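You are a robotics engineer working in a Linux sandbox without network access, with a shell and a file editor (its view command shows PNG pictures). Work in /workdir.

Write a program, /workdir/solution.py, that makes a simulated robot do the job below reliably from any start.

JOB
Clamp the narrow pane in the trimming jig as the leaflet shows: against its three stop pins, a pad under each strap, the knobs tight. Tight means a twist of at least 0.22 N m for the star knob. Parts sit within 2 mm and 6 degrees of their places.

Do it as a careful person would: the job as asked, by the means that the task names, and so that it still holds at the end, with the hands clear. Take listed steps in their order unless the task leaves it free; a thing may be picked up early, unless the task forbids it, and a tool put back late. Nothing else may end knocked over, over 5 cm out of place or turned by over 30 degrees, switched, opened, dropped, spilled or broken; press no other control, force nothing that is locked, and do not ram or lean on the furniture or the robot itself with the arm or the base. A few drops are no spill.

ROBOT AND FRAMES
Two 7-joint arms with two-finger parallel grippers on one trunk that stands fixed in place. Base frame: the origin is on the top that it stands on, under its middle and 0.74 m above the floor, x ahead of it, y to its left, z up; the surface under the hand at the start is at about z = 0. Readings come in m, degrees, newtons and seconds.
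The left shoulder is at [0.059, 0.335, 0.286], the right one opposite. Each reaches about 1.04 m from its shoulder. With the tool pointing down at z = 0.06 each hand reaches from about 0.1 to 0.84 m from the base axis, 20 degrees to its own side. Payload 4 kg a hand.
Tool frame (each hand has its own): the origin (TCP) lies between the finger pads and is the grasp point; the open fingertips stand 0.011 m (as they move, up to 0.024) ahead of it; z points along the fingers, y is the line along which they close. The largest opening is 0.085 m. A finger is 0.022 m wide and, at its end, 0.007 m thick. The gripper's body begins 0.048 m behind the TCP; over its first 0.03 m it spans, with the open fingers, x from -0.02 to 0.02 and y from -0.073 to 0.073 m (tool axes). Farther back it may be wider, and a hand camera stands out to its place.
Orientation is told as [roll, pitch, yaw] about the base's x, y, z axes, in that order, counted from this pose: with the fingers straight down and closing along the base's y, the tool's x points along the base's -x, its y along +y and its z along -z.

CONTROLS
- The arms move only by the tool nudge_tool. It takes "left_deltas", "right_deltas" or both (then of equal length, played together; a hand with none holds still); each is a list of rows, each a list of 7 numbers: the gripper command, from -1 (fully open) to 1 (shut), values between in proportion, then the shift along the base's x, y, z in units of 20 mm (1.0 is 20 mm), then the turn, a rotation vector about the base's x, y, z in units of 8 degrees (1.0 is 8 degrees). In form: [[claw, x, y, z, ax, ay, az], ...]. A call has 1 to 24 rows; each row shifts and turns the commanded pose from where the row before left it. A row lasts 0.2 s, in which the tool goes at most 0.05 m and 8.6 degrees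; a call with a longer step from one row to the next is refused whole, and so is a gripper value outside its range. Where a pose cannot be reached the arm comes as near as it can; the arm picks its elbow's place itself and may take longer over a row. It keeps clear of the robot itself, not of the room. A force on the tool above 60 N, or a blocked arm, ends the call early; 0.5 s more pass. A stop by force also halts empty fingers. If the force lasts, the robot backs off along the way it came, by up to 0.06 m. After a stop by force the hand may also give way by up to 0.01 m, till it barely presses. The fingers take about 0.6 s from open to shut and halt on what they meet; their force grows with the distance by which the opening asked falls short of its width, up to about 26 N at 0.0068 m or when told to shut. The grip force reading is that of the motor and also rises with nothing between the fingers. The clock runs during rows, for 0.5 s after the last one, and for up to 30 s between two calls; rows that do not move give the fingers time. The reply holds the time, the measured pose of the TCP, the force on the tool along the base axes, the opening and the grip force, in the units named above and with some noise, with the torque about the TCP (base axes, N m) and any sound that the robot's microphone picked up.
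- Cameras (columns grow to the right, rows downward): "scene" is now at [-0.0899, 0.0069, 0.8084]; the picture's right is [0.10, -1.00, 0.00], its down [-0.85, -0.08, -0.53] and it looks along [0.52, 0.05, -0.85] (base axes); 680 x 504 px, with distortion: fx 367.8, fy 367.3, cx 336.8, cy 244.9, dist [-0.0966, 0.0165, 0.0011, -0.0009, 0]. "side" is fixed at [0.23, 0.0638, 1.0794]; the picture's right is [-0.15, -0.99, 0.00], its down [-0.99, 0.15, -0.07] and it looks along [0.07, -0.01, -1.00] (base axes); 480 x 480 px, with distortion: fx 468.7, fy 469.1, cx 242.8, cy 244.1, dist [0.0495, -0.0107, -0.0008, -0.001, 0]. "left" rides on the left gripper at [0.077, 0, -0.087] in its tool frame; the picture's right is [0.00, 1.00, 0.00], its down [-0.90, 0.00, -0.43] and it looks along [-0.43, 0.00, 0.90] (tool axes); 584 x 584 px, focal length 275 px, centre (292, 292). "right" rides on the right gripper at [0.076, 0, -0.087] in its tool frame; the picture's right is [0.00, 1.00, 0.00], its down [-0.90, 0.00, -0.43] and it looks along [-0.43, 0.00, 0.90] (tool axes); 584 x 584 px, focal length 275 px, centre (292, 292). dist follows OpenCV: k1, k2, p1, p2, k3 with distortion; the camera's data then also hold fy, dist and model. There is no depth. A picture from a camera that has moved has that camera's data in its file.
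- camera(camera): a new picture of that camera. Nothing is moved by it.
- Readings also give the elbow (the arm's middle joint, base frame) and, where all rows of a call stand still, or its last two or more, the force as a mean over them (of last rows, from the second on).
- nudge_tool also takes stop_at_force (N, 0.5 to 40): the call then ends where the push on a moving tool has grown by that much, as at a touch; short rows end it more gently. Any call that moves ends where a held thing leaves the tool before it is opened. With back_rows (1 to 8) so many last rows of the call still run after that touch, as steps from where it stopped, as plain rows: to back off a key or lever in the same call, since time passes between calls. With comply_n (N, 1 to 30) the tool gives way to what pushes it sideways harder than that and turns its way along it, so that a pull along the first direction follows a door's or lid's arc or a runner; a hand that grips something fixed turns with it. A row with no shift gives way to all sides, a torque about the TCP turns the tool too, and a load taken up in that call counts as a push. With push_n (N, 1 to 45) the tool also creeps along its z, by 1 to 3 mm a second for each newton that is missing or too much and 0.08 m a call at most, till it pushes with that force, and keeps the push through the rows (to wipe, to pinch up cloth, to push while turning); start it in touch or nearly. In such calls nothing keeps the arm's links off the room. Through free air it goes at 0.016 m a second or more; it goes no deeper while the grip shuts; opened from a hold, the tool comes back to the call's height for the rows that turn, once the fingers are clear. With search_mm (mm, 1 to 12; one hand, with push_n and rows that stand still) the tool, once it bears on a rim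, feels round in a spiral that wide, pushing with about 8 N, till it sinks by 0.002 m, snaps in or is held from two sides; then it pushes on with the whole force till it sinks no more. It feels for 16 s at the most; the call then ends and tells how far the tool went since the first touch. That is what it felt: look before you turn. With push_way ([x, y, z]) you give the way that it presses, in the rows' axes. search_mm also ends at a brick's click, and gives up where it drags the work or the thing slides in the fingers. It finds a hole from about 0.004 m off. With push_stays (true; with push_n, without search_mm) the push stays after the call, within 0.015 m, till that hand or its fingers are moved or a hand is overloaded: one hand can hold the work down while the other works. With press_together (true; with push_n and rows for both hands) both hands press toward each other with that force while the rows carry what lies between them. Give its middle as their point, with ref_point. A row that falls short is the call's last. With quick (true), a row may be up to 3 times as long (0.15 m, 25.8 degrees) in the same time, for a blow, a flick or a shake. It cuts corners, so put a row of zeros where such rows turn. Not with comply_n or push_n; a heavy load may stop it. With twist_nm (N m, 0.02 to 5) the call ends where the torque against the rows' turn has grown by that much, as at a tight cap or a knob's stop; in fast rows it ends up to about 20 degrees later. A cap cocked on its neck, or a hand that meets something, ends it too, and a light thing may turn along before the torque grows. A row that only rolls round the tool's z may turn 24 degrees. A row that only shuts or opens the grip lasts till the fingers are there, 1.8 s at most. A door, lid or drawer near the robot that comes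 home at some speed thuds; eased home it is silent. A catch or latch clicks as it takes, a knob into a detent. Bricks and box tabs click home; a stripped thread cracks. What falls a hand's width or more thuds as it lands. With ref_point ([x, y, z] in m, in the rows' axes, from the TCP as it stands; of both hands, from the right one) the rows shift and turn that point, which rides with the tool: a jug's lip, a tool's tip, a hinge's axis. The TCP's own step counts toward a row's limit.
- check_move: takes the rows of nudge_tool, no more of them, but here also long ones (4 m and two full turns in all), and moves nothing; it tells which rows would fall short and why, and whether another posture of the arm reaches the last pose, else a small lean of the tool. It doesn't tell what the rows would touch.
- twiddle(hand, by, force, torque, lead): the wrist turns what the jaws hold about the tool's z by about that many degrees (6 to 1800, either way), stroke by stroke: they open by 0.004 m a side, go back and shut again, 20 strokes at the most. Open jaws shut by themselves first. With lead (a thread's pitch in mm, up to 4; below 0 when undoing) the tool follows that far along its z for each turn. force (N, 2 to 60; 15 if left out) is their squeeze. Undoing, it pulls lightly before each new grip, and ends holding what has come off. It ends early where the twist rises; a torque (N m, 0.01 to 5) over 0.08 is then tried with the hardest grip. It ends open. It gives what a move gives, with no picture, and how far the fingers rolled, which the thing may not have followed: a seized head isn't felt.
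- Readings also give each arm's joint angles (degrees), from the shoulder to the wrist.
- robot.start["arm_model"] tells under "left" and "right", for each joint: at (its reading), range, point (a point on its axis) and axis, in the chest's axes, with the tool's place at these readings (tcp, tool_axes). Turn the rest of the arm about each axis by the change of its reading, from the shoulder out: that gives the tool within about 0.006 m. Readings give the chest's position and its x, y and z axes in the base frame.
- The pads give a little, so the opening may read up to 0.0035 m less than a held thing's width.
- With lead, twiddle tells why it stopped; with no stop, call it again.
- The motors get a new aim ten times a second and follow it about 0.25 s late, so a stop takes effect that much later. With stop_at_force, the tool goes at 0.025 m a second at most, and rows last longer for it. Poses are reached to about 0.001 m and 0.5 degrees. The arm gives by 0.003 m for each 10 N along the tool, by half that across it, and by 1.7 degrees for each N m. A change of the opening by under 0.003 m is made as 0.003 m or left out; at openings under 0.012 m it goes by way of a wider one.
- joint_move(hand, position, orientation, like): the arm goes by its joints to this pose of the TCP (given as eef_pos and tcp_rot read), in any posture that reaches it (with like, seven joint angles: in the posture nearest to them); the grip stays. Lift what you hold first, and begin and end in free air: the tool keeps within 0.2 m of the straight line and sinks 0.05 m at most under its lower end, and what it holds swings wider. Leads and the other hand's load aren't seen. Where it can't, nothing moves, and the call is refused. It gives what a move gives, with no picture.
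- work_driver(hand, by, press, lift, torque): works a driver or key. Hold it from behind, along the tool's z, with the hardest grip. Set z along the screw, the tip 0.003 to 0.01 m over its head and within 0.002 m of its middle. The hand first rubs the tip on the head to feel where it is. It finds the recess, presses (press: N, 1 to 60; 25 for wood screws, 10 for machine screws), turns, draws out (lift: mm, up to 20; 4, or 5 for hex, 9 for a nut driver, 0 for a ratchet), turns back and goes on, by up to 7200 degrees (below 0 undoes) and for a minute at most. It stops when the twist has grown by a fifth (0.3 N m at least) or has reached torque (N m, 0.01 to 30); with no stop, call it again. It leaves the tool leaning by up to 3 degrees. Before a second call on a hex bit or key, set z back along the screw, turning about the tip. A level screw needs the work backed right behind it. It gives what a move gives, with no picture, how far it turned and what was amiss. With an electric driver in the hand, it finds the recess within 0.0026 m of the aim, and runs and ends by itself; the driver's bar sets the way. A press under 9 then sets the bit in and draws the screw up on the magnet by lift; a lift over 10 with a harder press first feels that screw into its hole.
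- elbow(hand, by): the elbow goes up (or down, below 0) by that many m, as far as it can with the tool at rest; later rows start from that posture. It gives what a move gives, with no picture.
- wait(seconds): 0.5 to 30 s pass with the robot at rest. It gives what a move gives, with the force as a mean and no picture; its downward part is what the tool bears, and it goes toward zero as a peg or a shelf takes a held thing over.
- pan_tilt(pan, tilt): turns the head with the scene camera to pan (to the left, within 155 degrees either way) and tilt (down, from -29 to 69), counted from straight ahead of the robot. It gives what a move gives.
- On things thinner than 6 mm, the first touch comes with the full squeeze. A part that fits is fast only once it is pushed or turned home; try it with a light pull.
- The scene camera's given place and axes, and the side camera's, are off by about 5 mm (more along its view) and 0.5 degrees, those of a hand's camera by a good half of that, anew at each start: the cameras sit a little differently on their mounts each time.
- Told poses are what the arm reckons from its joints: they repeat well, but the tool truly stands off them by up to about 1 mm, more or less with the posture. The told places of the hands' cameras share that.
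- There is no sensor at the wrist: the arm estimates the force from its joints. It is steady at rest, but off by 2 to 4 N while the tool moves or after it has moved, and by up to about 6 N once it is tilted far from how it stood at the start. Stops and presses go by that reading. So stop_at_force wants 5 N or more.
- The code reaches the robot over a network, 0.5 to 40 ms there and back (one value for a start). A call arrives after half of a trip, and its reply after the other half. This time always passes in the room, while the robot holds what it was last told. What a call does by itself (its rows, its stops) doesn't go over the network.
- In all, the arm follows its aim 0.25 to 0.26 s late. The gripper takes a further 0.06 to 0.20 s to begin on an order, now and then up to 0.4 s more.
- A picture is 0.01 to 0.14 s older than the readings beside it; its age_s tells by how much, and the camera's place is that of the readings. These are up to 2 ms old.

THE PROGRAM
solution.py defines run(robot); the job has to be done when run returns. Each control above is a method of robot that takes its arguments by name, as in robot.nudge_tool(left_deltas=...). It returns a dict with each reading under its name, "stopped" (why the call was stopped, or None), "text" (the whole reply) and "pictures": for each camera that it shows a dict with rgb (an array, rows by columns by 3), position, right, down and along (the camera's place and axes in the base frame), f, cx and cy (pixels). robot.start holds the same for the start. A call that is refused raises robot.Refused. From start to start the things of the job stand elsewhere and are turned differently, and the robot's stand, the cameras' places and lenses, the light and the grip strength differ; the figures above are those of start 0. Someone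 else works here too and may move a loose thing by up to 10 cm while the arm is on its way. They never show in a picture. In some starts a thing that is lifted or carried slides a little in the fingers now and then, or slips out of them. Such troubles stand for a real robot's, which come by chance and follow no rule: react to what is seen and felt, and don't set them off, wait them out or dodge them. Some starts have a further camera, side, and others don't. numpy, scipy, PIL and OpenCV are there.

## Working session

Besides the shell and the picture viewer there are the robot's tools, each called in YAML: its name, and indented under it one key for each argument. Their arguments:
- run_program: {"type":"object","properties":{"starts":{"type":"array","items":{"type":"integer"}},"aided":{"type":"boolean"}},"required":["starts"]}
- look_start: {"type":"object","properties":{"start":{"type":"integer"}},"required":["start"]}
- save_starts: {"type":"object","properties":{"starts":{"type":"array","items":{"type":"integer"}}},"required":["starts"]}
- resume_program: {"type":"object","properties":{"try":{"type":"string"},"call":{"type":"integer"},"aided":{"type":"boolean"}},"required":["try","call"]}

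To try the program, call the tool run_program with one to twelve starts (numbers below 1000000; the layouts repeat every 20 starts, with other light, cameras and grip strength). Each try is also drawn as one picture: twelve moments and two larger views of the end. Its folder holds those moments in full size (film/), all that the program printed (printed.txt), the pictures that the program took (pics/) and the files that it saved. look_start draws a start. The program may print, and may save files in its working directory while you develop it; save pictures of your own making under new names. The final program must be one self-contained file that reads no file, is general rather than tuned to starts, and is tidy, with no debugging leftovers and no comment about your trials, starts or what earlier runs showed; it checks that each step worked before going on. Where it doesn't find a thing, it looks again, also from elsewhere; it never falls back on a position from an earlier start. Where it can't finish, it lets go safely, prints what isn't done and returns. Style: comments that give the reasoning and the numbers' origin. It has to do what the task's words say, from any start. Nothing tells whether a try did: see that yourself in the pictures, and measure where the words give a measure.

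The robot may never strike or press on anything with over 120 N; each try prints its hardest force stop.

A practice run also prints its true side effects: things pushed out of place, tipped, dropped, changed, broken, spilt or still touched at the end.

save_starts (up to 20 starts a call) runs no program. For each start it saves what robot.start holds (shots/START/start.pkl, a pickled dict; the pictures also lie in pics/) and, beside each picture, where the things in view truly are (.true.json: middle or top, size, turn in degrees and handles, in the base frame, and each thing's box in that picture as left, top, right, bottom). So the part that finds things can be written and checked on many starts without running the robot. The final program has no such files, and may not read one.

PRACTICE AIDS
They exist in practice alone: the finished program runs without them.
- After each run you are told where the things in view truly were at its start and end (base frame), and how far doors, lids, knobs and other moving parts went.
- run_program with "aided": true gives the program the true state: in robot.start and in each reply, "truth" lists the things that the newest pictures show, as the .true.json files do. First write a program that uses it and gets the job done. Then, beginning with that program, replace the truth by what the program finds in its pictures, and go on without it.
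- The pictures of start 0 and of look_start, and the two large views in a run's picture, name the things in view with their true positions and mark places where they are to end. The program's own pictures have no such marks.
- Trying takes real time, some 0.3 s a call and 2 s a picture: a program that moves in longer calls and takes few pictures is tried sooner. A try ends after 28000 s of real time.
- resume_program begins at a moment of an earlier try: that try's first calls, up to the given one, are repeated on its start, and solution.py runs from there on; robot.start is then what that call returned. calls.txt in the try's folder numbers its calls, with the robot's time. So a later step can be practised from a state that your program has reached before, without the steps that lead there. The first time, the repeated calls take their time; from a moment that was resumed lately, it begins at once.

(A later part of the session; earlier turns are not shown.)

```bash
cd /workdir && cat dev/p3_view.py
```

```text
# ----------------------------------------------------------------------------
# Seeing.  Colour says roughly where a part is; its edges then say exactly.
# ----------------------------------------------------------------------------
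class View:
    """A picture with the pose of its camera and the solids that stand in its way."""

    def __init__(self, picture, blockers=()):
        self.rgb = np.asarray(picture["rgb"])[:, :, :3].astype(np.float32)
        self.frame = pose(1000 * np.array(picture["position"]))
        self.frame[:3, :3] = Rotation.from_matrix(
            np.array([picture["right"], picture["down"], picture["along"]], float).T).as_matrix()
        self.focal = np.array([picture["f"], picture.get("fy", picture["f"])], float)
        self.centre = np.array([picture["cx"], picture["cy"]], float) - 0.5
        self.dist = np.array(picture.get("dist", np.zeros(5)), float)
        self.blockers = list(blockers)
        self.smooth = cv2.GaussianBlur(self.rgb, (0, 0), 0.7)
        self._maps = {}

    @property
    def eye(self):
        return self.frame[:3, 3]

    def pixels(self, local):
        """Pixels of points given in the camera's frame."""
        xy = local[..., :2] / np.maximum(local[..., 2:], 1e-3)
        if self.dist.any():
            k1, k2, p1, p2, k3 = self.dist[:5]
            x, y = np.clip(xy[..., 0], -1.5, 1.5), np.clip(xy[..., 1], -1.5, 1.5)
            r2 = x * x + y * y
            gain = 1 + r2 * (k1 + r2 * (k2 + r2 * k3))
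            xy = np.stack([x * gain + 2 * p1 * x * y + p2 * (r2 + 2 * x * x),
                           y * gain + 2 * p2 * x * y + p1 * (r2 + 2 * y * y)], -1)
        return np.clip(xy * self.focal + self.centre, -9999, 9999)

    def project(self, points):
        return self.pixels(apply(inv(self.frame), points))

    def on_plane(self, uv, z):
        """Where the sight lines of pixels meet the level plane at height z."""
        lens = np.array([[self.focal[0], 0, self.centre[0]], [0, self.focal[1], self.centre[1]], [0, 0, 1]])
        xy = cv2.undistortPoints(np.array(uv, float).reshape(-1, 1, 2), lens, self.dist).reshape(-1, 2)
        ways = np.c_[xy, np.ones(len(xy))] @ self.frame[:3, :3].T
        return self.eye + ways * ((z - self.eye[2]) / np.minimum(ways[:, 2], -1e-3))[:, None]

    def inside(self, uv, margin=3):
        return ((uv >= margin) & (uv < np.array(self.rgb.shape[1::-1]) - 1 - margin)).all(-1)

    def sees(self, points, others=()):
        ok = self.inside(self.project(points))
        for solid in self.blockers:
            ok &= ~solid.hides(points, self.eye, 0.3)
        for solid in others:
            ok &= ~solid.hides(points, self.eye, -0.3)
        return ok

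    def colours(self, uv):
        uv = np.asarray(uv, np.float32)
        grid = uv.reshape(len(uv), -1, 2)
        out = cv2.remap(self.smooth, grid[..., 0], grid[..., 1], cv2.INTER_LINEAR, borderMode=cv2.BORDER_REPLICATE)
        return out.reshape(*uv.shape[:-1], 3)

    def covered(self, solids):
        """The pixels that solids cover."""
        mask = np.zeros(self.rgb.shape[:2], np.uint8)
        for solid in solids:
            local = apply(inv(self.frame), solid.wire)
            if (local[:, 2] > 5).sum() > 2:
                cv2.fillConvexPoly(mask, cv2.convexHull(self.pixels(local[local[:, 2] > 5]).round().astype(np.int32)), 1)
        return mask > 0

    def sample(self, image, points, outside):
        """The image's values where points fall."""
        uv = self.project(points)
        ok = self.inside(uv, 0)
        at = np.where(ok[..., None], uv + 0.5, 0).astype(int)
        return np.where(ok, image[at[..., 1], at[..., 0]], outside)

    def tints(self):
        """Each pixel's colour relative to the wood (see Kind), and the wood's pixels."""
        log = np.log(self.smooth + 8)
        a, b, light = log[..., 0] - log[..., 1], log[..., 1] - log[..., 2], log[..., 1]
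        wood = (a > 0.08) & (a < 0.45) & (b > 0.15) & (b < 0.55) & (light > 3.8)
        for width in (0.1, 0.06):
            if wood.sum() > 500:
                a, b = a - np.median(a[wood]), b - np.median(b[wood])
                wood = (np.abs(a) < width) & (np.abs(b) < width)
        # The light falls off across the bench, so brightness is judged against the wood nearby.
        level = np.median(light[wood]) if wood.any() else np.median(light)
        share, total = (cv2.GaussianBlur(cv2.resize(image.astype(np.float32), None, fx=0.25, fy=0.25,
                                                    interpolation=cv2.INTER_AREA), (0, 0), 7)
                        for image in (wood, wood * (light - level)))
        return a, b, light - level - cv2.resize(total / (share + 0.01), light.shape[::-1]), wood

    def edge_maps(self, blur):
        """For twelve directions, how surely (0 to 1) an edge runs across each pixel."""
        if blur not in self._maps:
            image = np.log(cv2.GaussianBlur(self.rgb, (0, 0), 1.0) + DARK)
            gx, gy = (cv2.Sobel(image, cv2.CV_32F, a, b, scale=0.125) for a, b in ((1, 0), (0, 1)))
            xx, xy, yy = (gx * gx).mean(2), (gx * gy).mean(2), (gy * gy).mean(2)
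            maps = []
            for a in np.arange(12) * np.pi / 12:
                c, s = np.float32(np.cos(a)), np.float32(np.sin(a))
                across = c * c * xx + 2 * c * s * xy + s * s * yy
                strength = np.maximum(across - 3 * (xx + yy - across), 0)
                sure = strength / (strength + FAINT ** 2)
                maps.append(cv2.GaussianBlur(sure, (0, 0), blur) if blur else sure)
            self._maps[blur] = np.array(maps, np.float16)
        return self._maps[blur]


DARK = 25.0    # grey levels added before taking ratios, so that grain in the dark isn't an edge
FAINT = 0.025  # relative change per pixel at which an edge is half believed; grain gives about 0.008


class Trace:
    """The visible edge points of a shape in a view, each matched to an edge of the picture."""

    def __init__(self, view, shape, T, others=()):
        self.view, self.shape = view, shape
        eye = apply(inv(T), view.eye)
        points, ways, facing = shape.edges(eye)
        keep = np.flatnonzero(facing)
        for solid in shape.solids:
            keep = keep[~solid.hides(points[keep], eye, -0.3)]
        self.possible = shape.rows[keep, 12].sum()
        self.keep = keep[view.sees(apply(T, points[keep]), others)]
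        self.points, self.ways, self.weight = points[self.keep], ways[self.keep], shape.rows[self.keep, 12]
        self.uv = view.project(apply(T, self.points))
        self.run = unit(view.project(apply(T, self.points + 0.1 * self.ways)) - self.uv)
        self.normal = self.run[:, ::-1] * (1, -1)

    def match(self, reach):
        """Pick the likeliest edge along each normal, within about reach pixels."""
        self.offset, self.trust = np.zeros((2, len(self.keep)))
        if len(self.keep):
            steps = np.arange(-2 * int(2 * reach + 2), 2 * int(2 * reach + 2) + 1) * 0.5
            line = self.uv[:, None] + steps[:, None] * self.normal[:, None]
            profile = sum(self.view.colours(line + k * self.run[:, None]) for k in (-1.2, 0, 1.2)) / 3
            slope = np.sqrt(((profile[:, 2:] - profile[:, :-2]) ** 2).mean(2))
            before, at, after = slope[:, :-2], slope[:, 1:-1], slope[:, 2:]
            strength = at / (profile[:, 2:-2].mean(2) + DARK)
            sure = strength ** 2 / (strength ** 2 + FAINT ** 2) * ((at >= before) & (at > after))
            where = steps[2:-2] + 0.25 * (after - before) / np.maximum(2 * at - before - after, 1e-6) * (sure > 0)
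            best = (sure * strength ** 0.3 * np.exp(-0.5 * (where / reach) ** 2)).argmax(1)
            rows = np.arange(len(best))
            self.offset, self.trust = where[rows, best], sure[rows, best]
        self.found = self.uv + self.offset[:, None] * self.normal
        return self

    def misfit(self, camera_from_shape, points=None):
        local = apply(camera_from_shape, self.points if points is None else points)
        return ((self.view.pixels(local) - self.found) * self.normal).sum(1)

    def agreement(self):
        """The weight of the points that lie on an edge of the picture."""
        return float((self.weight * self.trust * np.exp(-0.5 * (self.offset / 0.8) ** 2)).sum())


def robust_step(misfit, weight, x, spread, scale):
    """Gauss-Newton on misfit(x) (pixels) with Cauchy weights; spread is the prior's width about 0."""
    base = misfit(x)
    jacobian = np.stack([(misfit(x + 1e-3 * e) - base) / 1e-3 for e in np.eye(len(x))], 1)
    prior = np.diag(1 / np.asarray(spread, float) ** 2)
    step = np.zeros(len(x))
    for _ in range(4):
        w = weight / (1 + ((base + jacobian @ step) / scale) ** 2)
        step = -np.linalg.solve(jacobian.T @ (jacobian * w[:, None]) + prior, jacobian.T @ (w * base) + prior @ x)
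    return x + step


LEVEL = (10, 10, 0, 0, 0, 20)  # how a part that lies on a known level may differ from a guess


def fit(views, shape, T, spread=LEVEL, frame=None, others=(), reaches=(3, 2, 1.2, 1)):
    """Move a shape till its edges lie on those of the pictures.  spread is how far it
    may well go along and about the axes of frame (the base's axes at the shape, if left
    out).  Returns the pose and the share of its visible edges that the pictures confirm."""
    frame = pose(T[:3, 3]) if frame is None else frame
    start, x = inv(frame) @ T, np.zeros(6)

    def at(x):
        return frame @ pose(x[:3], x[3:]) @ start

    for reach in reaches:
        traces = [Trace(view, shape, at(x), others).match(reach) for view in views]
        cameras = [inv(view.frame) for view in views]
        x = robust_step(lambda x: np.concatenate([t.misfit(c @ at(x)) for t, c in zip(traces, cameras)]),
                        np.concatenate([t.weight * t.trust for t in traces]), x,
                        np.maximum(spread, 1e-4), reach / 2)
    traces = [Trace(view, shape, at(x), others).match(1) for view in views]
    # A shape that is mostly hidden isn't confirmed by the little that shows.
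    return at(x), min(t.agreement() / max(t.weight.sum(), 0.4 * t.possible, 1) * shape.likeness(t.view, at(x)) for t in traces)


def best_move(view, shape, T, moves, others=(), blur=1.5):
    """Of many small moves (4x4, in the base frame), the pose whose edges suit the picture best."""
    trace = Trace(view, shape, T, others)
    some = slice(None, None, len(trace.keep) // 120 + 1)
    if len(trace.keep) < 8:
        return T, 0.0
    to_camera = inv(view.frame) @ np.asarray(moves) @ T
    uv, ahead = (view.pixels(np.einsum("mij,nj->mni", to_camera[:, :3, :3], points[some]) + to_camera[:, None, :3, 3])
                 for points in (trace.points, trace.points + 0.1 * trace.ways))
    way = np.round(np.arctan2(uv[..., 0] - ahead[..., 0], ahead[..., 1] - uv[..., 1]) * 12 / np.pi).astype(int) % 12
    ok = view.inside(uv, 0)
    at = np.where(ok[..., None], uv + 0.5, 0).astype(int)
    scores = (view.edge_maps(blur)[way, at[..., 1], at[..., 0]] * ok) @ trace.weight[some] / trace.weight[some].sum()
    return moves[scores.argmax()] @ T, float(scores.max())


def plane_moves(frame, xs, ys, turns):
    """Shifts along a frame's x and y with turns about its z, each given as (how far, in what steps)."""
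    x, y, turn = (v.ravel() for v in np.meshgrid(
        *(np.linspace(-far, far, 2 * int(np.ceil(far / step)) + 1) for far, step in (xs, ys, turns))))
    moves = np.tile(np.eye(4), (len(x), 1, 1))
    moves[:, :3, :3], moves[:, 0, 3], moves[:, 1, 3] = axis_turns(turn, "z"), x, y
    return frame @ moves @ inv(frame)


def best_patches(view, mask, places, yaws, inner, outer, apart, least, ground=False):
    """Ground frames where the inner points fall on the mask (0 to 1) and the outer ones
    on wood or other ground, best first and at least apart from each other."""
    if not len(places):
        return []
    a, b, light, _ = view.tints
    bare = (a + b > -0.2) & (a < 0.15) & (light < 0.2) | ground
    beside = np.where(mask > 0, mask, np.where(bare, 0, 0.7))
    scores = []
    for yaw in yaws:
        turn = flat(0, 0, 0, yaw)
        hit, miss = (view.sample(image, places[:, None] + apply(turn, points), 0.4).mean(1)
                     for image, points in ((mask, inner), (beside, outer)))
        scores.append(hit - miss)
    best, yaw = np.max(scores, 0), np.asarray(yaws)[np.argmax(scores, 0)]
    found = []
    while best.max() > least and len(found) < 8:
        top = best.argmax()
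        # Small round things score alike over a few places; the middle of those is meant.
        near = np.linalg.norm(places - places[top], axis=1)
        alike = (near < 0.5 * apart) & (best > best[top] - 0.03)
        found.append((flat(*places[alike].mean(0), yaw[top]), best[top]))
        best[near < apart] = -1
    return found


def patch(half, z, margin):
    """Points within a level rectangle, and round it at a margin."""
    counts = np.clip(np.round(half / 4), 3, 9).astype(int)
    inner = corners(*(np.linspace(-1, 1, n) * max(h - 3, 0.7 * h) for h, n in zip(half, counts)), (z,))
    outer = corners(*(np.linspace(-1, 1, n + 1) * (h + margin) for h, n in zip(half, counts)), (z,))
    return inner, outer[(np.abs(outer[:, :2]) > half + margin - 0.01).any(1)]


def bench_places(step):
    """The part of the bench that the arms can reach."""
    return np.stack(np.meshgrid(np.arange(0.0, 760, step), np.arange(-850.0, 850, step), [0.0]), -1).reshape(-1, 3)


def find_jig(view):
    """The jig is the one large grey patch with wood all round it; its edges tell front from back."""
    a, b, light, wood = view.tints
    mask = np.where(view.covered(view.blockers), 0.4, (a + b < -0.3) & (light < 0.3))
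    places = bench_places(8)
    places = places[view.sample(mask, places, 0) > 0.5]
    best = None, 0.0
    for ground, _ in best_patches(view, mask, places, np.arange(-90, 90, 6), *patch(np.array([85, 125]), PLATE, 14), 100, 0.5)[:2]:
        for yaw in (0, 180):
            T = ground @ flat(0, 0, 0, yaw) @ flat(-10, 0, PLATE)
            T, _ = best_move(view, JIG, T, plane_moves(T, (15, 2.5), (15, 2.5), (6, 1.5)))
            best = max(best, fit([view], JIG, T, (10, 10, 5, 0, 0, 10)), key=lambda found: found[1])
    return best[0] if best[1] > 0.4 else None


def find_leaflet(view):
    """The leaflet is the white sheet that rises from the wood behind the work."""
    a, b, light, wood = view.tints
    hidden = view.covered(view.blockers)
    mask = np.where(hidden, 0.4, np.where(wood, 0.0, np.where((light > 0.1) & (a + b < -0.2), 1.0, 0.6)))
    slope = np.array([0.5, 0, 0.866])
    along = np.linspace(-200, 200, 13)
    inner = np.array([y * EY + 10 * slope for y in along] + [y * EY + s * slope for y in (-200, 200) for s in range(30, 200, 25)])
    outer = np.array([y * EY - 14 * EX for y in along] + [y * EY + s * slope for y in (-228, 228) for s in range(10, 130, 20)])
    places = bench_places(8)
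    places = places[(places[:, 0] > 300) & (view.sample(mask, places + 10 * slope, 0) > 0.9)]
    for T, _ in best_patches(view, mask, places, np.arange(-40, 41, 2.5), inner, outer, 400, 0.4)[:1]:
        T, _ = best_move(view, LEAFLET, T, plane_moves(T, (12, 3), (18, 3), (3, 1)))
        return fit([view], LEAFLET, T)[0]
    return None


def find_clutter(view, known):
    """Solids round the blue things (tape roll, tape measure) that share the bench."""
    a, b, light, _ = view.tints
    blue = ((b < -0.65) & ~view.covered(view.blockers + known)).astype(np.uint8)
    count, _, stats, centres = cv2.connectedComponentsWithStats(cv2.dilate(blue, np.ones((5, 5), np.uint8)))
    spots = [view.on_plane(centres[k], 25)[0] for k in range(1, count) if stats[k, cv2.CC_STAT_AREA] > 60]
    return [Solid(np.vstack([ring(62, z, spot, 12) for z in (0, 70)]), 10.0) for spot in spots if 250 < spot[0] < 900]


def bare_plate(view, top):
    """Which of the pixels of the plate's top show nothing on it.  It is bluer than a strap by 0.1
    or more, and keeps its hue within 0.03; the pane is green, with a darker frame and glints."""
    a, b, light, _ = view.tints
    if not top.any():
        return top
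    return top & (np.abs(a - np.median(a[top])) + np.abs(b - np.median(b[top])) < 0.055) & (np.abs(light) < 0.5)


class Thing:
    """A part where it was last seen, how well its edges and its colour fitted, and from how far.
    One that leans on others is askew; rest is then the nearest way of lying."""

    def __init__(self, kind, rest, T, quality, distance, askew=False):
        self.kind, self.rest, self.T, self.quality, self.distance = kind, rest, T, quality, distance
        self.askew, self.score = askew, 0.0

    @property
    def ground(self):
        return self.T @ inv(self.rest.T)

    @property
    def middle(self):
        return apply(self.ground, (0, 0, self.rest.height))

    @property
    def solids(self):
        return self.kind.shape.placed(self.T)

    def refit(self, views, others, up=0.0):
        """Fit it to more pictures, within its way of lying, and up to so far above or below."""
        spread = (5, 5, 5, 5, 5, 5) if self.askew else (5, 5, up, 0, 0, 10 * bool(self.rest.period))
        self.T, self.quality = fit(views, self.kind.shape, self.T, spread, pose(self.middle), others)


def on_sight_line(view, point, z):
    return view.eye + (point - view.eye) * (z - view.eye[2]) / (point[2] - view.eye[2])


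def patch_moves(ground, rest, step):
    """The moves to try about a patch of colour.  Shadows and the fingers shift it, most of all along a long part."""
    xs, ys = ((max(5, half / 3), step) for half in rest.half)
    return plane_moves(ground, xs, ys, (9 * bool(rest.period), np.degrees(step / rest.half.max())))


def start_yaws(kind, rest, yaw, step):
    """The patch of an oblong part tells its direction, but for half a turn."""
    return yaw + np.arange(0, rest.period, 180) if kind.rests[0].period >= 180 else np.arange(0, rest.period or 1, step)


def fit_lying(view, kind, rest, middle, yaw, others, floor):
    """Fit a part, lying in one way, whose coloured bulk is seen towards the point middle."""
    middle = on_sight_line(view, middle, floor + rest.height)
    distance = norm(middle - view.eye)
    step = max(0.8, 1.2 * distance / view.focal[0])  # about a pixel
    grounds = [flat(*middle[:2], floor, turn) for turn in start_yaws(kind, rest, yaw, 18)]
    tries = sorted((best_move(view, kind.shape, ground @ rest.T, patch_moves(ground, rest, step), others, 1.0)
                    for ground in grounds), key=lambda found: -found[1])
    spread = (10, 10, 0, 0, 0, 20 * bool(rest.period))
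    fits = [fit([view], kind.shape, T, spread, pose(middle), others, (2, 1.2, 1)) for T, _ in tries[:2 + len(tries) // 5]]
    return Thing(kind, rest, *max(fits, key=lambda found: found[1]), distance)


TILTS = np.vstack([np.zeros(3), ring(14, 0, count=6), ring(30, 0, count=12)[1::2]])


def fit_askew(view, kind, middle, yaw, others):
    """The fits of a part that may lean on others: in any attitude, at any height on the sight line."""
    middle = on_sight_line(view, middle, 30)
    distance, tries = norm(middle - view.eye), []
    lifts = np.array([pose(on_sight_line(view, middle, z) - middle) for z in (15, 30, 45, 60)])
    for rest in kind.rests:
        for turn in start_yaws(kind, rest, yaw, 24):
            frame = flat(*middle, turn)
            moves = (lifts[:, None] @ patch_moves(frame, rest, (2.5 + rest.half.max() / 30) * distance / view.focal[0])).reshape(-1, 4, 4)
            tries += [best_move(view, kind.shape, frame @ pose(turn=tilt) @ raised(rest.T, -rest.height), moves, blur=2.0) for tilt in TILTS]
    things = []
    for T, _ in sorted(tries, key=lambda found: -found[1])[:14]:
        for reaches in ((5, 3, 2), (2, 1.2, 1)):
            T, quality = fit([view], kind.shape, T, (15,) * 6, pose(on_sight_line(view, middle, T[2, 3])), others, reaches)
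        if not kind.rests[0].period:  # a round part is spun like one that lies on its side
            T = T @ flat(0, 0, 0, heading(-T[2]))
        thing = Thing(kind, max(kind.rests, key=lambda rest: T[2, :3] @ rest.T[2, :3]), T, quality, distance, True)
        # It can neither float nor sink into anything; one picture tells the height within some 5 mm.
        if abs(min(clearance(thing.solids, others, 9), *(solid.low[2] for solid in thing.solids))) < 6:
            things.append(thing)
    return things


def find_parts(view, kind, taken, ground, bare, others, floors, askew):
    """The parts of a kind that a picture shows.  The pixels in taken are accounted for, those in
    ground show something that a part may lie on, and those in bare show that none does; others
    are the solids of all else, and floors(kind, rest, point) gives the heights on which a part
    may lie there.  With askew, a part that fits poorly is also tried leaning on others."""
    a, b, light, wood = view.tints
    seen = kind.tint(a, b, light) & ~bare
    bench = np.zeros(wood.shape, np.uint8)
    solid_wood = cv2.findNonZero(cv2.erode(wood.astype(np.uint8), np.ones((7, 7), np.uint8)) | ground)
    if solid_wood is not None:
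        cv2.fillConvexPoly(bench, cv2.convexHull(solid_wood), 1)
    mask = np.where(taken, 0.4, seen).astype(np.float32) * bench
    upright = kind.rests[0]
    places = bench_places(3 if upright.half.max() < 30 else 5)
    places = places[np.linalg.norm((places - view.eye)[:, :2], axis=1) < 1.25 * view.eye[2]]
    near = cv2.dilate((seen & ~taken).astype(np.uint8), np.ones((5, 5), np.uint8)) & bench
    places = places[view.sample(near, places + upright.height * EZ, 0) > 0]
    # What shows against the jig or the block is looked for at their height, on the same sight line.
    sights = view.eye - places - upright.height * EZ
    places += sights * (PLATE / sights[:, 2] * view.sample(ground, places + upright.height * EZ, 0))[:, None]
    yaws = np.arange(0, 180, 7.5 if upright.half.max() > 30 else 15) if upright.period >= 180 else [0]
    things = []
    for place, score in best_patches(view, mask, places, yaws, *patch(upright.half, upright.height, 8),
                                     1.6 * upright.half.min(), 0.3 if askew else 0.45, ground):
        middle, yaw = apply(place, upright.height * EZ), heading(place[:, 0])
        if any(view.sample(view.covered(thing.solids), middle, False) for thing in things if thing.quality > 0.6):
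            continue
        options = []
        for rest in kind.rests:
            options += [fit_lying(view, kind, rest, middle, yaw, others, floor) for floor in floors(kind, rest, middle)]
            # Parts mostly lie upright; other ways are tried only where that fits poorly.
            if max(thing.quality for thing in options) > 0.8:
                break
        else:
            if askew and min(solid.gap(middle) for solid in others) < norm(upright.half) + 12:
                options += fit_askew(view, kind, middle, yaw, others)
        best = max(options, key=lambda thing: thing.quality + 0.08 * (thing.rest is upright) - 0.1 * thing.askew)
        best.score = score
        things.append(best)
    return things
```

```bash
cd /workdir && cat dev/p4_arm.py dev/p5_hand.py
```

```text
# ----------------------------------------------------------------------------
# The arm's posture.  The robot finds the exact joint angles itself; this model
# (a ball shoulder, an elbow, a ball wrist) only chooses among postures and
# foresees the way between two of them.
# ----------------------------------------------------------------------------
LINK = 54.0  # the links' radius


def ball_angles(R, flipped):
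    """The turns about z, y and z that make up rotations; there are two such sets."""
    angles = np.degrees(np.c_[np.arctan2(R[:, 1, 2], R[:, 0, 2]), np.arccos(np.clip(R[:, 2, 2], -1, 1)),
                              np.arctan2(R[:, 2, 1], -R[:, 2, 0])])
    return wrap(angles * (1, -1, 1) + (180, 0, 180)) if flipped else angles


class Arm:
    def __init__(self, model, chest):
        # With all joints at zero the arm stands straight up, its axes along z and y in turn.
        T, points, axes = np.eye(4), [], []
        for point, axis, angle in zip(1000 * np.array(model["point"]), np.array(model["axis"]), model["at"]):
            points.append(apply(T, point) + chest)
            axes.append(T[:3, :3] @ axis)
            T = T @ pose(point) @ pose(turn=-angle * unit(axis)) @ pose(-point)
        tcp = apply(T, 1000 * np.array(model["tcp"])) + chest
        self.shoulder = (points[1] + points[5]) / 2 * (1, 1, 0) + points[1] * EZ
        self.upper, self.fore, self.hand = np.diff([points[1][2], points[3][2], points[5][2], tcp[2]])
        self.signs = np.sign([axis[1] + axis[2] for axis in axes])
        self.tool = (T[:3, :3] @ np.array(model["tool_axes"]).T).round()
        self.low, self.high = np.array(model["range"], float).T
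        self.outward = np.sign(self.shoulder[1])
        self.column = rod(self.shoulder * (1, 1, 0), self.shoulder, LINK)

    def chain(self, joints):
        """Elbows, wrists and tool poses for rows of joint angles."""
        angles = np.atleast_2d(joints) * self.signs
        frames = list(itertools.accumulate((axis_turns(angles[:, k], "zy"[k % 2]) for k in range(7)), np.matmul))
        elbow = self.shoulder + self.upper * frames[2][:, :, 2]
        wrist = elbow + self.fore * frames[3][:, :, 2]
        tools = np.tile(np.eye(4), (len(angles), 1, 1))
        tools[:, :3, :3], tools[:, :3, 3] = frames[6] @ self.tool, wrist + self.hand * frames[6][:, :, 2]
        return elbow, wrist, tools

    def solve(self, T, swings, flipped=False):
        """Joint angles for a tool pose, with the elbow swung outward from straight up by swings."""
        reach = T[:3, 3] - self.hand * T[:3, 2] - self.shoulder
        way, far = unit(reach), norm(reach)
        cos = np.clip((self.upper ** 2 + far ** 2 - self.fore ** 2) / (2 * self.upper * far), -1, 1)
        up = unit(EZ - way[2] * way)
        swings = np.radians(swings)[:, None]
        upper = cos * way + np.sqrt(1 - cos ** 2 + 1e-9) * (np.cos(swings) * up + np.sin(swings) * self.outward * np.cross(up, way))
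        fore = unit(reach - self.upper * upper)
        hinge = unit(np.cross(upper, fore))
        R = np.stack([np.cross(hinge, upper), hinge, upper], -1)
        bend = np.degrees(np.arccos(np.clip((upper * fore).sum(1), -1, 1)))
        rest = (R @ axis_turns(bend, "y")).transpose(0, 2, 1) @ T[:3, :3] @ self.tool.T
        return np.c_[ball_angles(R, flipped), bend, ball_angles(rest, False)] * self.signs

    def strain(self, joints):
        """How awkward postures are: near a joint's end, stretched, twisted, or with two
        axes nearly in line, where a small move of the tool needs a large one of the joints."""
        joints = np.atleast_2d(joints)
        room = np.minimum(joints - self.low, self.high - joints)
        room[:, 3] = np.minimum(self.high[3] - joints[:, 3] + 3, joints[:, 3] - 14)
        cost = (np.maximum(1 - room / 30, 0) ** 2 * 4).sum(1)
        cost += (np.maximum(1 - np.abs(joints[:, [1, 5]]) / 25, 0) ** 2 * (1.5, 3)).sum(1)
        cost += (np.maximum(np.abs(joints[:, [2, 4]]) - 75, 0) ** 2).sum(1) / 900
        return np.where(room.min(1) < 6, np.inf, cost)

    def links(self, joints):
        """Solids round the column under the shoulder, the upper arm and the forearm."""
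        (elbow,), (wrist,), _ = self.chain(joints)
        return [self.column, rod(self.shoulder, elbow, LINK), rod(elbow, wrist, LINK)]



# ----------------------------------------------------------------------------
# One hand: moving it and gripping.
# ----------------------------------------------------------------------------
DOWN = pose(turn=(0, 180, 0))  # the tool at rest: fingers down, closing along the base's y
TOUCH = 6.0                    # N; the force reading is off by 2 to 4 N while the tool moves


class Trouble(Exception):
    """A step didn't work out; the job looks at how things stand and tries again."""


class Hand:
    def __init__(self, side, robot, readings):
        self.side, self.robot, self.readings = side, robot, readings
        self.arm = Arm(robot.start["arm_model"][side], 1000 * np.array(readings["chest position"]))
        self.aim = self.tool           # rows count from the commanded pose, not the reached one
        self.asked = self.opening
        # Out to its own side, above everything on the bench and clear of the other arm's work.
        self.berth = self.arm.shoulder + (230, 330 * self.arm.outward, 50)
        self.parked = None             # the arm's solids when it is there
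        self.mount = None              # its camera's pose in the tool's frame, once measured
        self.load = self.grasp = None  # the thing held, and its pose in the tool's frame
        self.width = 0.0               # the opening at which it was gripped

    def reading(self, name):
        return np.array(self.readings[f"{self.side}_{name}"], float)

    @property
    def tool(self):
        T = pose(1000 * self.reading("eef_pos"))
        T[:3, :3] = Rotation.from_euler("xyz", self.reading("tcp_rot"), degrees=True).as_matrix() @ DOWN[:3, :3]
        return T

    @property
    def joints(self):
        return self.reading("joint angles")

    @property
    def roll(self):
        """The last joint's angle, counted about the tool's z."""
        return self.joints[6] * self.arm.signs[6]

    @property
    def opening(self):
        return 1000 * float(self.reading("opening"))

    @property
    def is_parked(self):
        return norm(self.tool[:3, 3] - self.berth) < 30

    def solids(self):
        tool = self.tool
        return [solid.moved(tool) for solid in hand_solids(self.opening)] + self.arm.links(self.joints)

    def load_solids(self):
        return self.load.kind.shape.placed(self.tool @ self.grasp) if self.load else []

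    def call(self, control, **arguments):
        """Use a control, keep its readings, and notice at once if the load has gone."""
        reply = getattr(self.robot, control)(**arguments)
        self.readings.update(reply)
        if reply["stopped"]: print("      stopped:", reply["stopped"][:150])  # dev
        if self.load and self.opening < self.width - 5:
            self.aim, name, self.load = self.tool, self.load.kind.name, None
            raise Trouble(f"the {name} slipped out of the {self.side} hand")
        return reply

    def move(self, target, step=20.0, still=0, **options):
        """Go straight to a pose in rows of step mm, then rest for some rows.  Returns whether
        a force stopped the move."""
        shift, turn = target[:3, 3] - self.aim[:3, 3], turn_of(target @ inv(self.aim))
        count = int(np.ceil(max(norm(shift) / step, norm(turn) / 8, 1)))
        claw = float(np.clip(1 - 2 * self.asked / OPEN, -1, 1))
        rows = [[claw, *map(float, shift / count / 20), *map(float, turn / count / 8)]] * count + [[claw] + [0.0] * 6] * still
        for first in range(0, len(rows), 24):
            stopped = self.call("nudge_tool", **{f"{self.side}_deltas": rows[first:first + 24]}, **options)["stopped"]
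            if stopped:
                self.aim = self.tool
                return True
        self.aim = self.tool if "push_n" in options else target
        # The arm gives 0.3 mm a newton at most, so a larger miss means that it fell short.
        if norm((self.tool - self.aim)[:3, 3]) > 4 + 0.3 * norm(self.reading("wrist_force")):
            self.aim = self.tool
            raise Trouble(f"the {self.side} arm fell short of {target[:3, 3].round()}")
        return False

    def shift(self, by, **options):
        return self.move(pose(by) @ self.aim, **options)

    def glide(self, target, step=12.0, **options):
        """A move that should meet nothing.  It ends at rest, so that a picture is sharp and in step."""
        if self.move(target, step, still=1, **options):
            raise Trouble(f"the {self.side} hand met something")

    def settle(self, target, point, within=0.35):
        """Bring a point (tool's frame) to where it would be at the target pose.  The joints
        move in steps of up to 1 mm, so the aim is corrected by part of what is still missing."""
        for attempt in range(5):
            miss, twist = apply(target, point) - apply(self.tool, point), turn_of(target @ inv(self.tool))
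            if norm(miss[:2]) < within and abs(miss[2]) < 1 and norm(twist) < 0.6:
                return
            about = pose(apply(self.aim, point))
            correction = pose(miss * (0.6 if attempt else 1)) @ about @ pose(turn=twist * (norm(twist) > 0.4)) @ inv(about)
            self.glide(correction @ self.aim, stop_at_force=10)

    def rise(self, height):
        """Straight up, till the fingers and their load are at least so high."""
        tool = self.tool
        solids = [solid.moved(tool) for solid in hand_solids(self.opening)] + self.load_solids()
        self.glide(raised(self.aim, max(height - min(solid.low[2] for solid in solids), 0)))

    def grip(self, opening):
        self.asked = opening
        self.move(self.aim)

    def hop(self, target, joints):
        """Go by the joints to a pose, in the posture nearest to the given one."""
        angles = Rotation.from_matrix(target[:3, :3] @ DOWN[:3, :3].T).as_euler("xyz", degrees=True)
        stopped = self.call("joint_move", hand=self.side, position=[float(v) / 1000 for v in target[:3, 3]],
                            orientation=[float(v) for v in angles], like=[float(v) for v in joints])["stopped"]
        print("      hop", self.side, target[:3, 3].round(), round(lean_of(target)), joints.round(), "off", np.abs(self.joints - joints).max().round(), self.readings["t"])  # dev
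        if stopped or norm((self.tool - target)[:3, 3]) > 6:
            self.aim = self.tool
            raise Trouble(f"the {self.side} arm was stopped on its way")
        self.aim = target
```

```bash
cd /workdir && cat dev/p6_world.py
```

```text
# ----------------------------------------------------------------------------
# The bench as it was last seen.
# ----------------------------------------------------------------------------
class Seat:
    """A part's place in the jig.  entry is the height over it at which the part first meets
    the jig, drop the height at which it is let go, and under are the seats that it covers."""

    def __init__(self, name, kind, place, turns, entry, drop, under=()):
        self.name, self.kind, self.pose, self.turns = name, kind, flat(*place), turns
        self.entry, self.drop, self.under = entry, drop, under
        self.thing = None    # the part that is in or near it
        self.good = False    # whether that part was last seen to sit right
        self.tight = kind is not KNOB
        self.misplaced = False  # whether it was seen from several sides not to
        self.puts = 0        # how often a part was put there

    def off(self, T):
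        """How far a part at T (jig's frame) is out of place, as a share of the job's 2 mm and 6 degrees."""
        if self.kind is PANE:
            return max(PANE.shape.placed(T)[0].gap(np.c_[HOLES, [5.0] * 3]).max() - 9, 0) / 2
        local, period = inv(self.pose) @ T, self.kind.rests[0].period
        turn = abs(wrap(heading(local[:, 0]), period)) if period >= 180 else 0
        return max(norm(local[:2, 3]) / 2, turn / 6)

    def leeway(self, covered):
        """The share of that which is let pass.  Pins, straps and knobs are held in place by their
        holes.  The pane and the pads may yet creep by 0.5 mm, and are measured within 0.4 mm, so
        they get half of it for as long as it is easy to put them in again."""
        return 0.5 if self.kind in (PANE, PAD) and not (self.good or covered) and self.puts < 3 else 0.95


def leaflet_steps():
    """The seats in the order of the leaflet."""
    sides = ("left", "right")
    pins = [Seat(f"{name} stop pin", PIN, (*hole, -SHANK), range(0, 360, 30), SHANK, 2.0)
            for name, hole in zip(("end", "left", "right"), HOLES)]
    pane = Seat("pane", PANE, (0, 0, 0), (0, 180), 20, 0.6)
    pads = [Seat(f"{side} pad", PAD, (0, y, GLASS), (0, 180), 0, 1.0, [pane]) for side, (_, y) in zip(sides, STUDS)]
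    straps = [Seat(f"{side} strap", STRAP, (*stud, HEEL), (0,), STUD_TOP - HEEL, 1.2, [pane, pad])
              for side, stud, pad in zip(sides, STUDS, pads)]
    knobs = [Seat(f"{side} star knob", KNOB, (*stud, THREAD), range(0, 360, 30), STUD_TOP - THREAD, 0, [strap, *strap.under])
             for side, stud, strap in zip(sides, STUDS, straps)]
    return [*pins, pane, *pads, *straps, *knobs]


class Bench:
    def __init__(self, robot):
        self.robot = robot
        self.readings = dict(robot.start)
        self.hands = [Hand(side, robot, self.readings) for side in ("left", "right")]
        self.jig = self.leaflet = None
        self.seats = leaflet_steps()
        self.clutter, self.things = [], []  # things are the loose parts

    def other(self, hand):
        return self.hands[hand is self.hands[0]]

    def surroundings(self):
        return (LEAFLET.placed(self.leaflet) if self.leaflet is not None else []) + self.clutter

    def seated(self):
        return [seat.thing for seat in self.seats if seat.thing]

    def standing(self, but=None):
        """The solids of all that stands on the bench."""
        return ((JIG.placed(self.jig) if self.jig is not None else []) + self.surroundings()
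                + [solid for thing in self.things + self.seated() if thing is not but for solid in thing.solids])

    def on_jig(self, point, margin=0.0):
        return JIG.solids[0].gap(apply(inv(self.jig), point) * (1, 1, 0) - 10 * EZ) < margin

    def loose(self, kind):
        """The loose parts of a kind, the surest first."""
        return sorted((thing for thing in self.things if thing.kind is kind), key=lambda thing: -thing.quality - thing.score)

    def missing(self, kind):
        """How many of the parts of a kind that the job needs are nowhere known."""
        return sum(seat.kind is kind and not seat.thing for seat in self.seats) - len(self.loose(kind))

    def in_the_way(self, seat):
        """What has to go before a seat is worked on: loose parts on the jig, and parts that cover it; the topmost first."""
        strays = [thing for thing in self.things if thing.kind is not BLOCK and self.on_jig(thing.middle)]
        return sorted(strays + [cover.thing for cover in self.covers(seat)], key=lambda thing: -thing.middle[2])

    def remove(self, thing):
        self.things = [other for other in self.things if other is not thing]
        for seat in self.seats:
            if seat.thing is thing:
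                seat.thing, seat.good, seat.tight = None, False, seat.kind is not KNOB

    def covers(self, seat):
        """The seats whose parts lie over a seat."""
        return [other for other in self.seats if other.thing and seat in other.under]

    def next_seat(self):
        """The first seat that needs work.  What is under a tight knob stays as it is."""
        clamped = [under for seat in self.seats if seat.kind is KNOB and seat.tight for under in (seat, *seat.under)]
        return next((seat for seat in self.seats if not (seat.good and seat.tight) and seat not in clamped), None)

    def floors(self, kind, rest, point):
        """The heights on which a part may stand at a point."""
        if self.on_jig(point):
            # One that slips out of the fingers just over its seat falls into it.
            seats = [seat for seat in self.seats if seat.kind is kind and rest is kind.rests[0] and not seat.thing
                     and norm((apply(inv(self.jig @ seat.pose), point))[:2]) < 20]
            return list({PLATE, *(PLATE + seat.pose[2, 3] for seat in seats),
                         *(PLATE + GLASS for seat in self.seats if seat.kind is PANE and seat.thing)})
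        for block in self.loose(BLOCK):
            local = apply(inv(block.T), point) * (1, 1, 0)
            if rest is PIN.rests[0] and min(norm(local - y * EY) for y in BLOCK_HOLES) < 14:
                return [20 - SHANK]
            if not kind.grey and BLOCK.shape.solids[0].gap(local + 10 * EZ) < 0:
                return [0.0, 20.0]
        return [0.0]

    def look(self, hand=None):
        """A picture from a hand's camera, or from the head's."""
        name = hand.side if hand else "scene"
        blockers = list(TRUNK)
        for each in self.hands:
            if each is hand:
                blockers += [solid.moved(hand.tool) for solid in finger_solids(round(hand.opening)) + [PALM]]
                blockers.append(hand.arm.column)
            else:
                blockers += each.solids()
        view = View(self.robot.camera(camera=name)["pictures"][name], blockers)
        if hand and hand.mount is not None:
            view.frame = hand.tool @ hand.mount
        return view

    def overview(self, pan):
        """A picture from the head, whose error of place is taken out by the jig, once that is known."""
        self.readings.update(self.robot.pan_tilt(pan=pan, tilt=62))
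        view = self.look()
        if self.jig is not None:
            hiding = [solid for thing in self.seated() for solid in thing.solids]
            T, _ = best_move(view, JIG, self.jig, plane_moves(self.jig, (15, 2), (15, 2), (1, 1)), hiding)
            T, quality = fit([view], JIG, T, (5, 5, 0, 0, 0, 1), others=hiding)
            if quality > 0.4:
                view.frame = self.jig @ inv(T) @ view.frame
        return view

    def notice(self, view, wanted=None):
        """Bring the loose things that a picture takes in up to date, taking more pains over the wanted kind."""
        bases, seated = JIG.placed(self.jig), [solid for thing in self.seated() for solid in thing.solids]
        known = self.surroundings() + [solid for hand in self.hands for solid in hand.load_solids()]
        top = view.covered([PLATE_TOP.moved(self.jig)]) & ~view.covered(bases[1:] + seated + view.blockers)
        bare = bare_plate(view, top)
        for kind in KINDS:
            taken = view.covered(view.blockers + known + [solid for thing in self.seated() if thing.kind is kind for solid in thing.solids])
            if kind.grey:
                taken |= view.covered(bases + seated) & ~top
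            taken = cv2.dilate(taken.astype(np.uint8), np.ones((3 + 2 * kind.grey,) * 2, np.uint8)) > 0
            others = known + bases + seated
            found = find_parts(view, kind, taken, view.covered(bases), bare, others, self.floors, kind is wanted)
            found = [thing for thing in found if thing.quality > (0.7 if thing.askew else np.clip(1.3 - thing.score, 0.5, 0.75))]
            for old in self.loose(kind):
                leeway = 0.03 * (old.distance + norm(old.middle - view.eye))
                twin = min(found, key=lambda thing: norm(thing.middle - old.middle), default=None)
                apart = norm(twin.middle - old.middle) if twin else np.inf
                if apart < leeway / 2 and old.distance < 0.6 * twin.distance:
                    found.remove(twin)  # the earlier, nearer sight of it is the better one
                elif apart < 10 + leeway:
                    self.remove(old)
                elif self.plainly_shows(view, old, others):
                    # A shadow or a neighbour may spoil its patch of colour while its edges still show.
                    old.refit([view], others)
                    if old.quality < 0.75:
                        self.remove(old)
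            self.things += found
            (bases if kind is BLOCK else known).extend(solid for thing in self.loose(kind) for solid in thing.solids)
        print("      things:", "; ".join("%s%s%s %s %.2f/%.2f" % (t.kind.name, "" if t.rest is t.kind.rests[0] else " " + t.rest.name.upper(), " ASKEW" * t.askew, t.middle.round(), t.score, t.quality) for t in self.things))  # dev

    @staticmethod
    def plainly_shows(view, thing, others):
        """Whether a picture would have shown a thing well, if it were still there."""
        outline = apply(thing.ground, np.vstack(patch(thing.rest.half, thing.rest.height, 4)))
        sight = thing.middle - view.eye
        return norm(sight[:2]) < view.eye[2] and norm(sight) < 1.5 * thing.distance + 150 and view.sees(outline, others).mean() > 0.8

    def refit_jig(self, view):
        """The jig as a hand sees it from where it is, which takes out the arm's own error."""
        hiding = [solid for thing in self.things + self.seated() for solid in thing.solids]
        hiding += [solid for hand in self.hands for solid in hand.load_solids()]
        T, quality = fit([view], JIG, self.jig, (1, 1, 0.3, 0, 0, 0.2), others=hiding)
        print("      jig", (T[:3, 3] - self.jig[:3, 3]).round(2), round(heading(T[:, 0]), 2), round(quality, 2))  # dev
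        return T if quality > 0.25 else self.jig

    def judge(self, view):
        """Measure the seated parts that a picture shows well enough.  Returns, for each of
        their seats, whether the part was found there at all."""
        to_jig, found = self.jig @ inv(self.refit_jig(view)), {}
        view.frame = to_jig @ view.frame
        for seat in self.seats:
            if seat.thing:
                shape, T, others = seat.kind.shape, seat.thing.T, self.standing(seat.thing)
                bare, trace = Trace(view, shape, T), Trace(view, shape, T, others)
                if bare.weight.sum() < 0.7 * bare.possible or trace.weight.sum() < 0.3 * bare.possible:
                    continue
                turn = 6 * (seat.kind is not PIN)
                spread = (2, 2, 2 * (seat.kind is KNOB), 0, 0, turn)
                T, quality = fit([view], shape, T, spread, others=others, reaches=(2, 1.2, 1))
                if quality < 0.7:
                    wider, _ = best_move(view, shape, T, plane_moves(T, (7, 0.7), (7, 0.7), (2 * turn, 1.5)), others, 1.0)
                    T, quality = max((T, quality + 0.05), fit([view], shape, wider, spread, others=others, reaches=(2, 1.2, 1)),
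                                     key=lambda option: option[1])
                if quality < 0.5 and self.covers(seat):
                    continue  # in the shadow of what lies on it, which is judged in its turn
                found[seat] = quality > 0.5
                if found[seat]:
                    seat.thing.T = T
                seat.good = found[seat] and seat.off(inv(self.jig) @ T) < seat.leeway(self.covers(seat))
                print("      judge %s %s %.1f q%.2f off %.2f" % (seat.name, (inv(self.jig @ seat.pose) @ T)[:3, 3].round(1), heading((inv(self.jig) @ T)[:, 0]), quality, seat.off(inv(self.jig) @ T)), "" if seat.good else "NOT GOOD")  # dev
        return found


# ----------------------------------------------------------------------------
# Postures, and ways across the bench.
# ----------------------------------------------------------------------------
SWINGS = np.array([15.0, 5, 25, 35, 50, -5, -15, -25, -40])
CARRY = 55.0  # fingers and loads travel this high: 15 mm over a pin that stands in its block


class Ways:
    def __init__(self, bench):
        self.bench = bench

    def room(self, hand, joints, tools, other_arm, fingers=True):
        """The least gap of an arm, in a row of postures, to the robot's other parts and the leaflet."""
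        elbows, wrists, _ = hand.arm.chain(joints)
        shares = np.linspace(0, 1, 8)[:, None, None]
        links = np.vstack([(elbows + shares * (wrists - elbows)).reshape(-1, 3),
                           (elbows + 0.6 * shares * (hand.arm.shoulder - elbows)).reshape(-1, 3)])
        solids = hand_solids(min(hand.opening, 60)) if fingers else [PALM] + WRIST
        skin = np.vstack([solid.points for solid in solids] + [solid.wire[::3] for solid in WRIST])
        skin = (skin @ tools[:, :3, :3].transpose(0, 2, 1) + tools[:, None, :3, 3]).reshape(-1, 3)
        low, high = np.minimum(skin.min(0), links.min(0)) - 100, np.maximum(skin.max(0), links.max(0)) + 100
        body = [solid for solid in TRUNK + other_arm if (solid.low < high).all() and (solid.high > low).all()]
        if self.bench.leaflet is not None:
            body += LEAFLET.placed(self.bench.leaflet)
        gaps = [min(solid.gap(links).min() - LINK, solid.gap(skin).min()) for solid in body]
        return min(gaps + [hand.arm.column.gap(skin).min(), links[:, 2].min() - LINK - CARRY])

    def posture(self, hand, *targets):
        """The easiest posture at the first of some tool poses that also serves for the others,
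        with the other arm parked, and its cost; (None, inf) where there is none.  At the others
        the fingers are at their work, and it is for the caller to see to their room."""
        options, other = [], self.bench.other(hand)
        other_arm, targets = other.parked or other.solids(), np.array(targets)
        for flipped in (False, True):
            sets = np.array([hand.arm.solve(T, SWINGS, flipped) for T in targets])
            cost = np.max([hand.arm.strain(joints) for joints in sets], 0) + np.abs(SWINGS - 15) / 40
            cost[np.abs(sets - sets[0]).max((0, 2)) > 60] = np.inf
            options += zip(cost, sets.transpose(1, 0, 2))
        for cost, joints in sorted(options, key=lambda option: option[0])[:4]:
            if cost < np.inf:
                room = min(self.room(hand, joints[k:k + 1], targets[k:k + 1], other_arm, k == 0) for k in range(len(targets)))
                # The leaflet's place and the arm's model are each good to 8 mm.
                if room > 15:
                    return joints[0], cost + max(40 - room, 0) / 10
        return None, np.inf

    @staticmethod
    def hops(hand, target, joints, vias):
        """Poses and postures along straight legs, close enough that moving by the joints
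        keeps near the line.  The last joint turns evenly, so it never has to pass its end."""
        start = hand.tool
        line = [start[:3, 3], *vias, target[:3, 3]]
        tilting = angle_between(start[:3, 2], target[:3, 2]) / (len(line) - 1)
        places = [a + (b - a) * k / count for a, b in zip(line, line[1:])
                  for count in [int(max(norm(b - a) / 170, tilting / 35)) + 1] for k in range(1, count + 1)]
        hops = [(start, hand.joints)]
        for k, place in enumerate(places[:-1]):
            wish = hops[-1][1] + (joints - hops[-1][1]) / (len(places) - k)
            axis = unit(start[:3, 2] + (k + 1) / len(places) * (target[:3, 2] - start[:3, 2]))
            T = pose(place, angle_between(-EZ, axis) * unit(np.cross(-EZ, axis))) @ DOWN
            sets = np.vstack([hand.arm.solve(T, SWINGS, flipped) for flipped in (False, True)])
            sets[:, 6] = wish[6]
            cost = hand.arm.strain(sets) + np.abs(sets - wish).sum(1) / 40
            if cost.min() == np.inf:
                return None
            T[:3, :3] = hand.arm.chain(sets[cost.argmin()])[2][0, :3, :3]
            hops.append((T, sets[cost.argmin()]))
        return hops + [(target, joints)]

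    def is_free(self, hand, hops, room):
        """Whether the hand, its load and the arm pass everything on these hops, the arm with so much room."""
        path, tools = [], []
        for (Ta, a), (Tb, b) in zip(hops, hops[1:]):
            shares = np.linspace(0, 1, int(norm(Tb[:3, 3] - Ta[:3, 3]) / 12 + np.abs(b - a).max() / 8) + 2)[:, None]
            joints = a + shares * (b - a)
            T = hand.arm.chain(joints)[2]
            T[:, :3, 3] += (1 - shares) * (Ta[:3, 3] - T[0, :3, 3]) + shares * (Tb[:3, 3] - T[-1, :3, 3])
            path.append(joints)
            tools.append(T)
        path, tools = np.vstack(path), np.vstack(tools)
        skin = [solid.wire[::2] for solid in hand_solids(hand.opening)]
        if hand.load:
            skin += [solid.wire for solid in hand.load.kind.shape.placed(hand.grasp)]
        skin = np.vstack(skin) @ tools[:, :3, :3].transpose(0, 2, 1) + tools[:, None, :3, 3]
        # The ends are where they are; the way between may not come nearer than they do.
        if skin[..., 2].min() < min(CARRY - 5, skin[[0, -1], :, 2].min() - 2):
            return False
        low = skin[skin[..., 2] < 105]
        for solid in self.bench.standing():
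            near = low[((low > solid.low - 12) & (low < solid.high + 12)).all(1)]
            if len(near) and solid.gap(near).min() < min(12, solid.gap(skin[[0, -1]]).min() - 1):
                return False
        other_arm = self.bench.other(hand).solids()
        return self.room(hand, path, tools, other_arm) > min(room, self.room(hand, path[[0, -1]], tools[[0, -1]], other_arm) - 5)

    def travel(self, hand, target, joints):
        """Take a hand through free air to a pose, by the shortest and lowest way that is free."""
        a, b = hand.tool[:3, 3], target[:3, 3]
        level = max(a[2], b[2])
        ways = [[]] + [[(a + b) / 2 * (1, 1, 0) + z * EZ] for z in (level + 15, level + 45)]
        ways += [[np.r_[a[:2], z], np.r_[b[:2], z]] for z in (level + 15, level + 45)]
        ways += [[np.array([x, y, z])] for x in (220.0, 320, 420) for y in np.arange(-700.0, 701, 100) for z in (level + 10, level + 90)]
        ways += [[np.r_[a[:2], z], *via, np.r_[b[:2], z]] for z in (230, 350)
                 for via in [[]] + [[np.array([380, y, z])] for y in (-400, 0, 400)]]
        # A leaning hand may have to back out from beside the leaflet first, or to come in there last.
        out, back = [a - 100 * hand.tool[:3, 2]], [b - 100 * target[:3, 2]]
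        ways += [out, back, out + back]
        ways.sort(key=lambda vias: np.linalg.norm(np.diff([a, *vias, b], axis=0), axis=1).sum() + 40 * len(vias))
        for room, vias in itertools.product((30, 14), ways):
            hops = self.hops(hand, target, joints, vias)
            if hops and self.is_free(hand, hops, room):
                try:
                    for hop in hops[1:]:
                        hand.hop(*hop)
                    return
                except self.bench.robot.Refused:
                    print("      REFUSED", hop[0][:3, 3].round(), hop[1].round())  # dev
                    continue  # the robot knows its body better; another way may suit it
        raise Trouble(f"the {hand.side} arm found no free way to {b.round()}")

    def go(self, hand, target, joints):
        """Travel with the other arm out of the way."""
        self.park(self.bench.other(hand))
        self.travel(hand, target, joints)

    def effort(self, hand, joints):
        """A cost for getting into a posture, more if the arms have to change over."""
        return np.abs(joints - hand.joints).sum() / 400 + (not self.bench.other(hand).is_parked)

    def overhead(self, hands, place, yaws=range(0, 360, 30), roll=None):
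        """The easiest downward pose at a place, as (hand, pose, posture); roll sets the last joint."""
        options = []
        for hand, yaw in itertools.product(hands, yaws):
            T = flat(*place, yaw) @ DOWN
            joints, cost = self.posture(hand, T)
            if joints is not None:
                if roll is not None:
                    sign = hand.arm.signs[6]
                    T, joints = T @ flat(0, 0, 0, roll - sign * joints[6]), np.r_[joints[:6], sign * roll]
                options.append((cost + self.effort(hand, joints), hand, T, joints))
        if not options:
            raise Trouble(f"no hand reaches over {np.round(place)}")
        return min(options, key=lambda option: option[0])[1:]

    def park(self, hand):
        if not hand.is_parked:
            self.travel(*self.overhead([hand], hand.berth))
        hand.parked = hand.solids()
```

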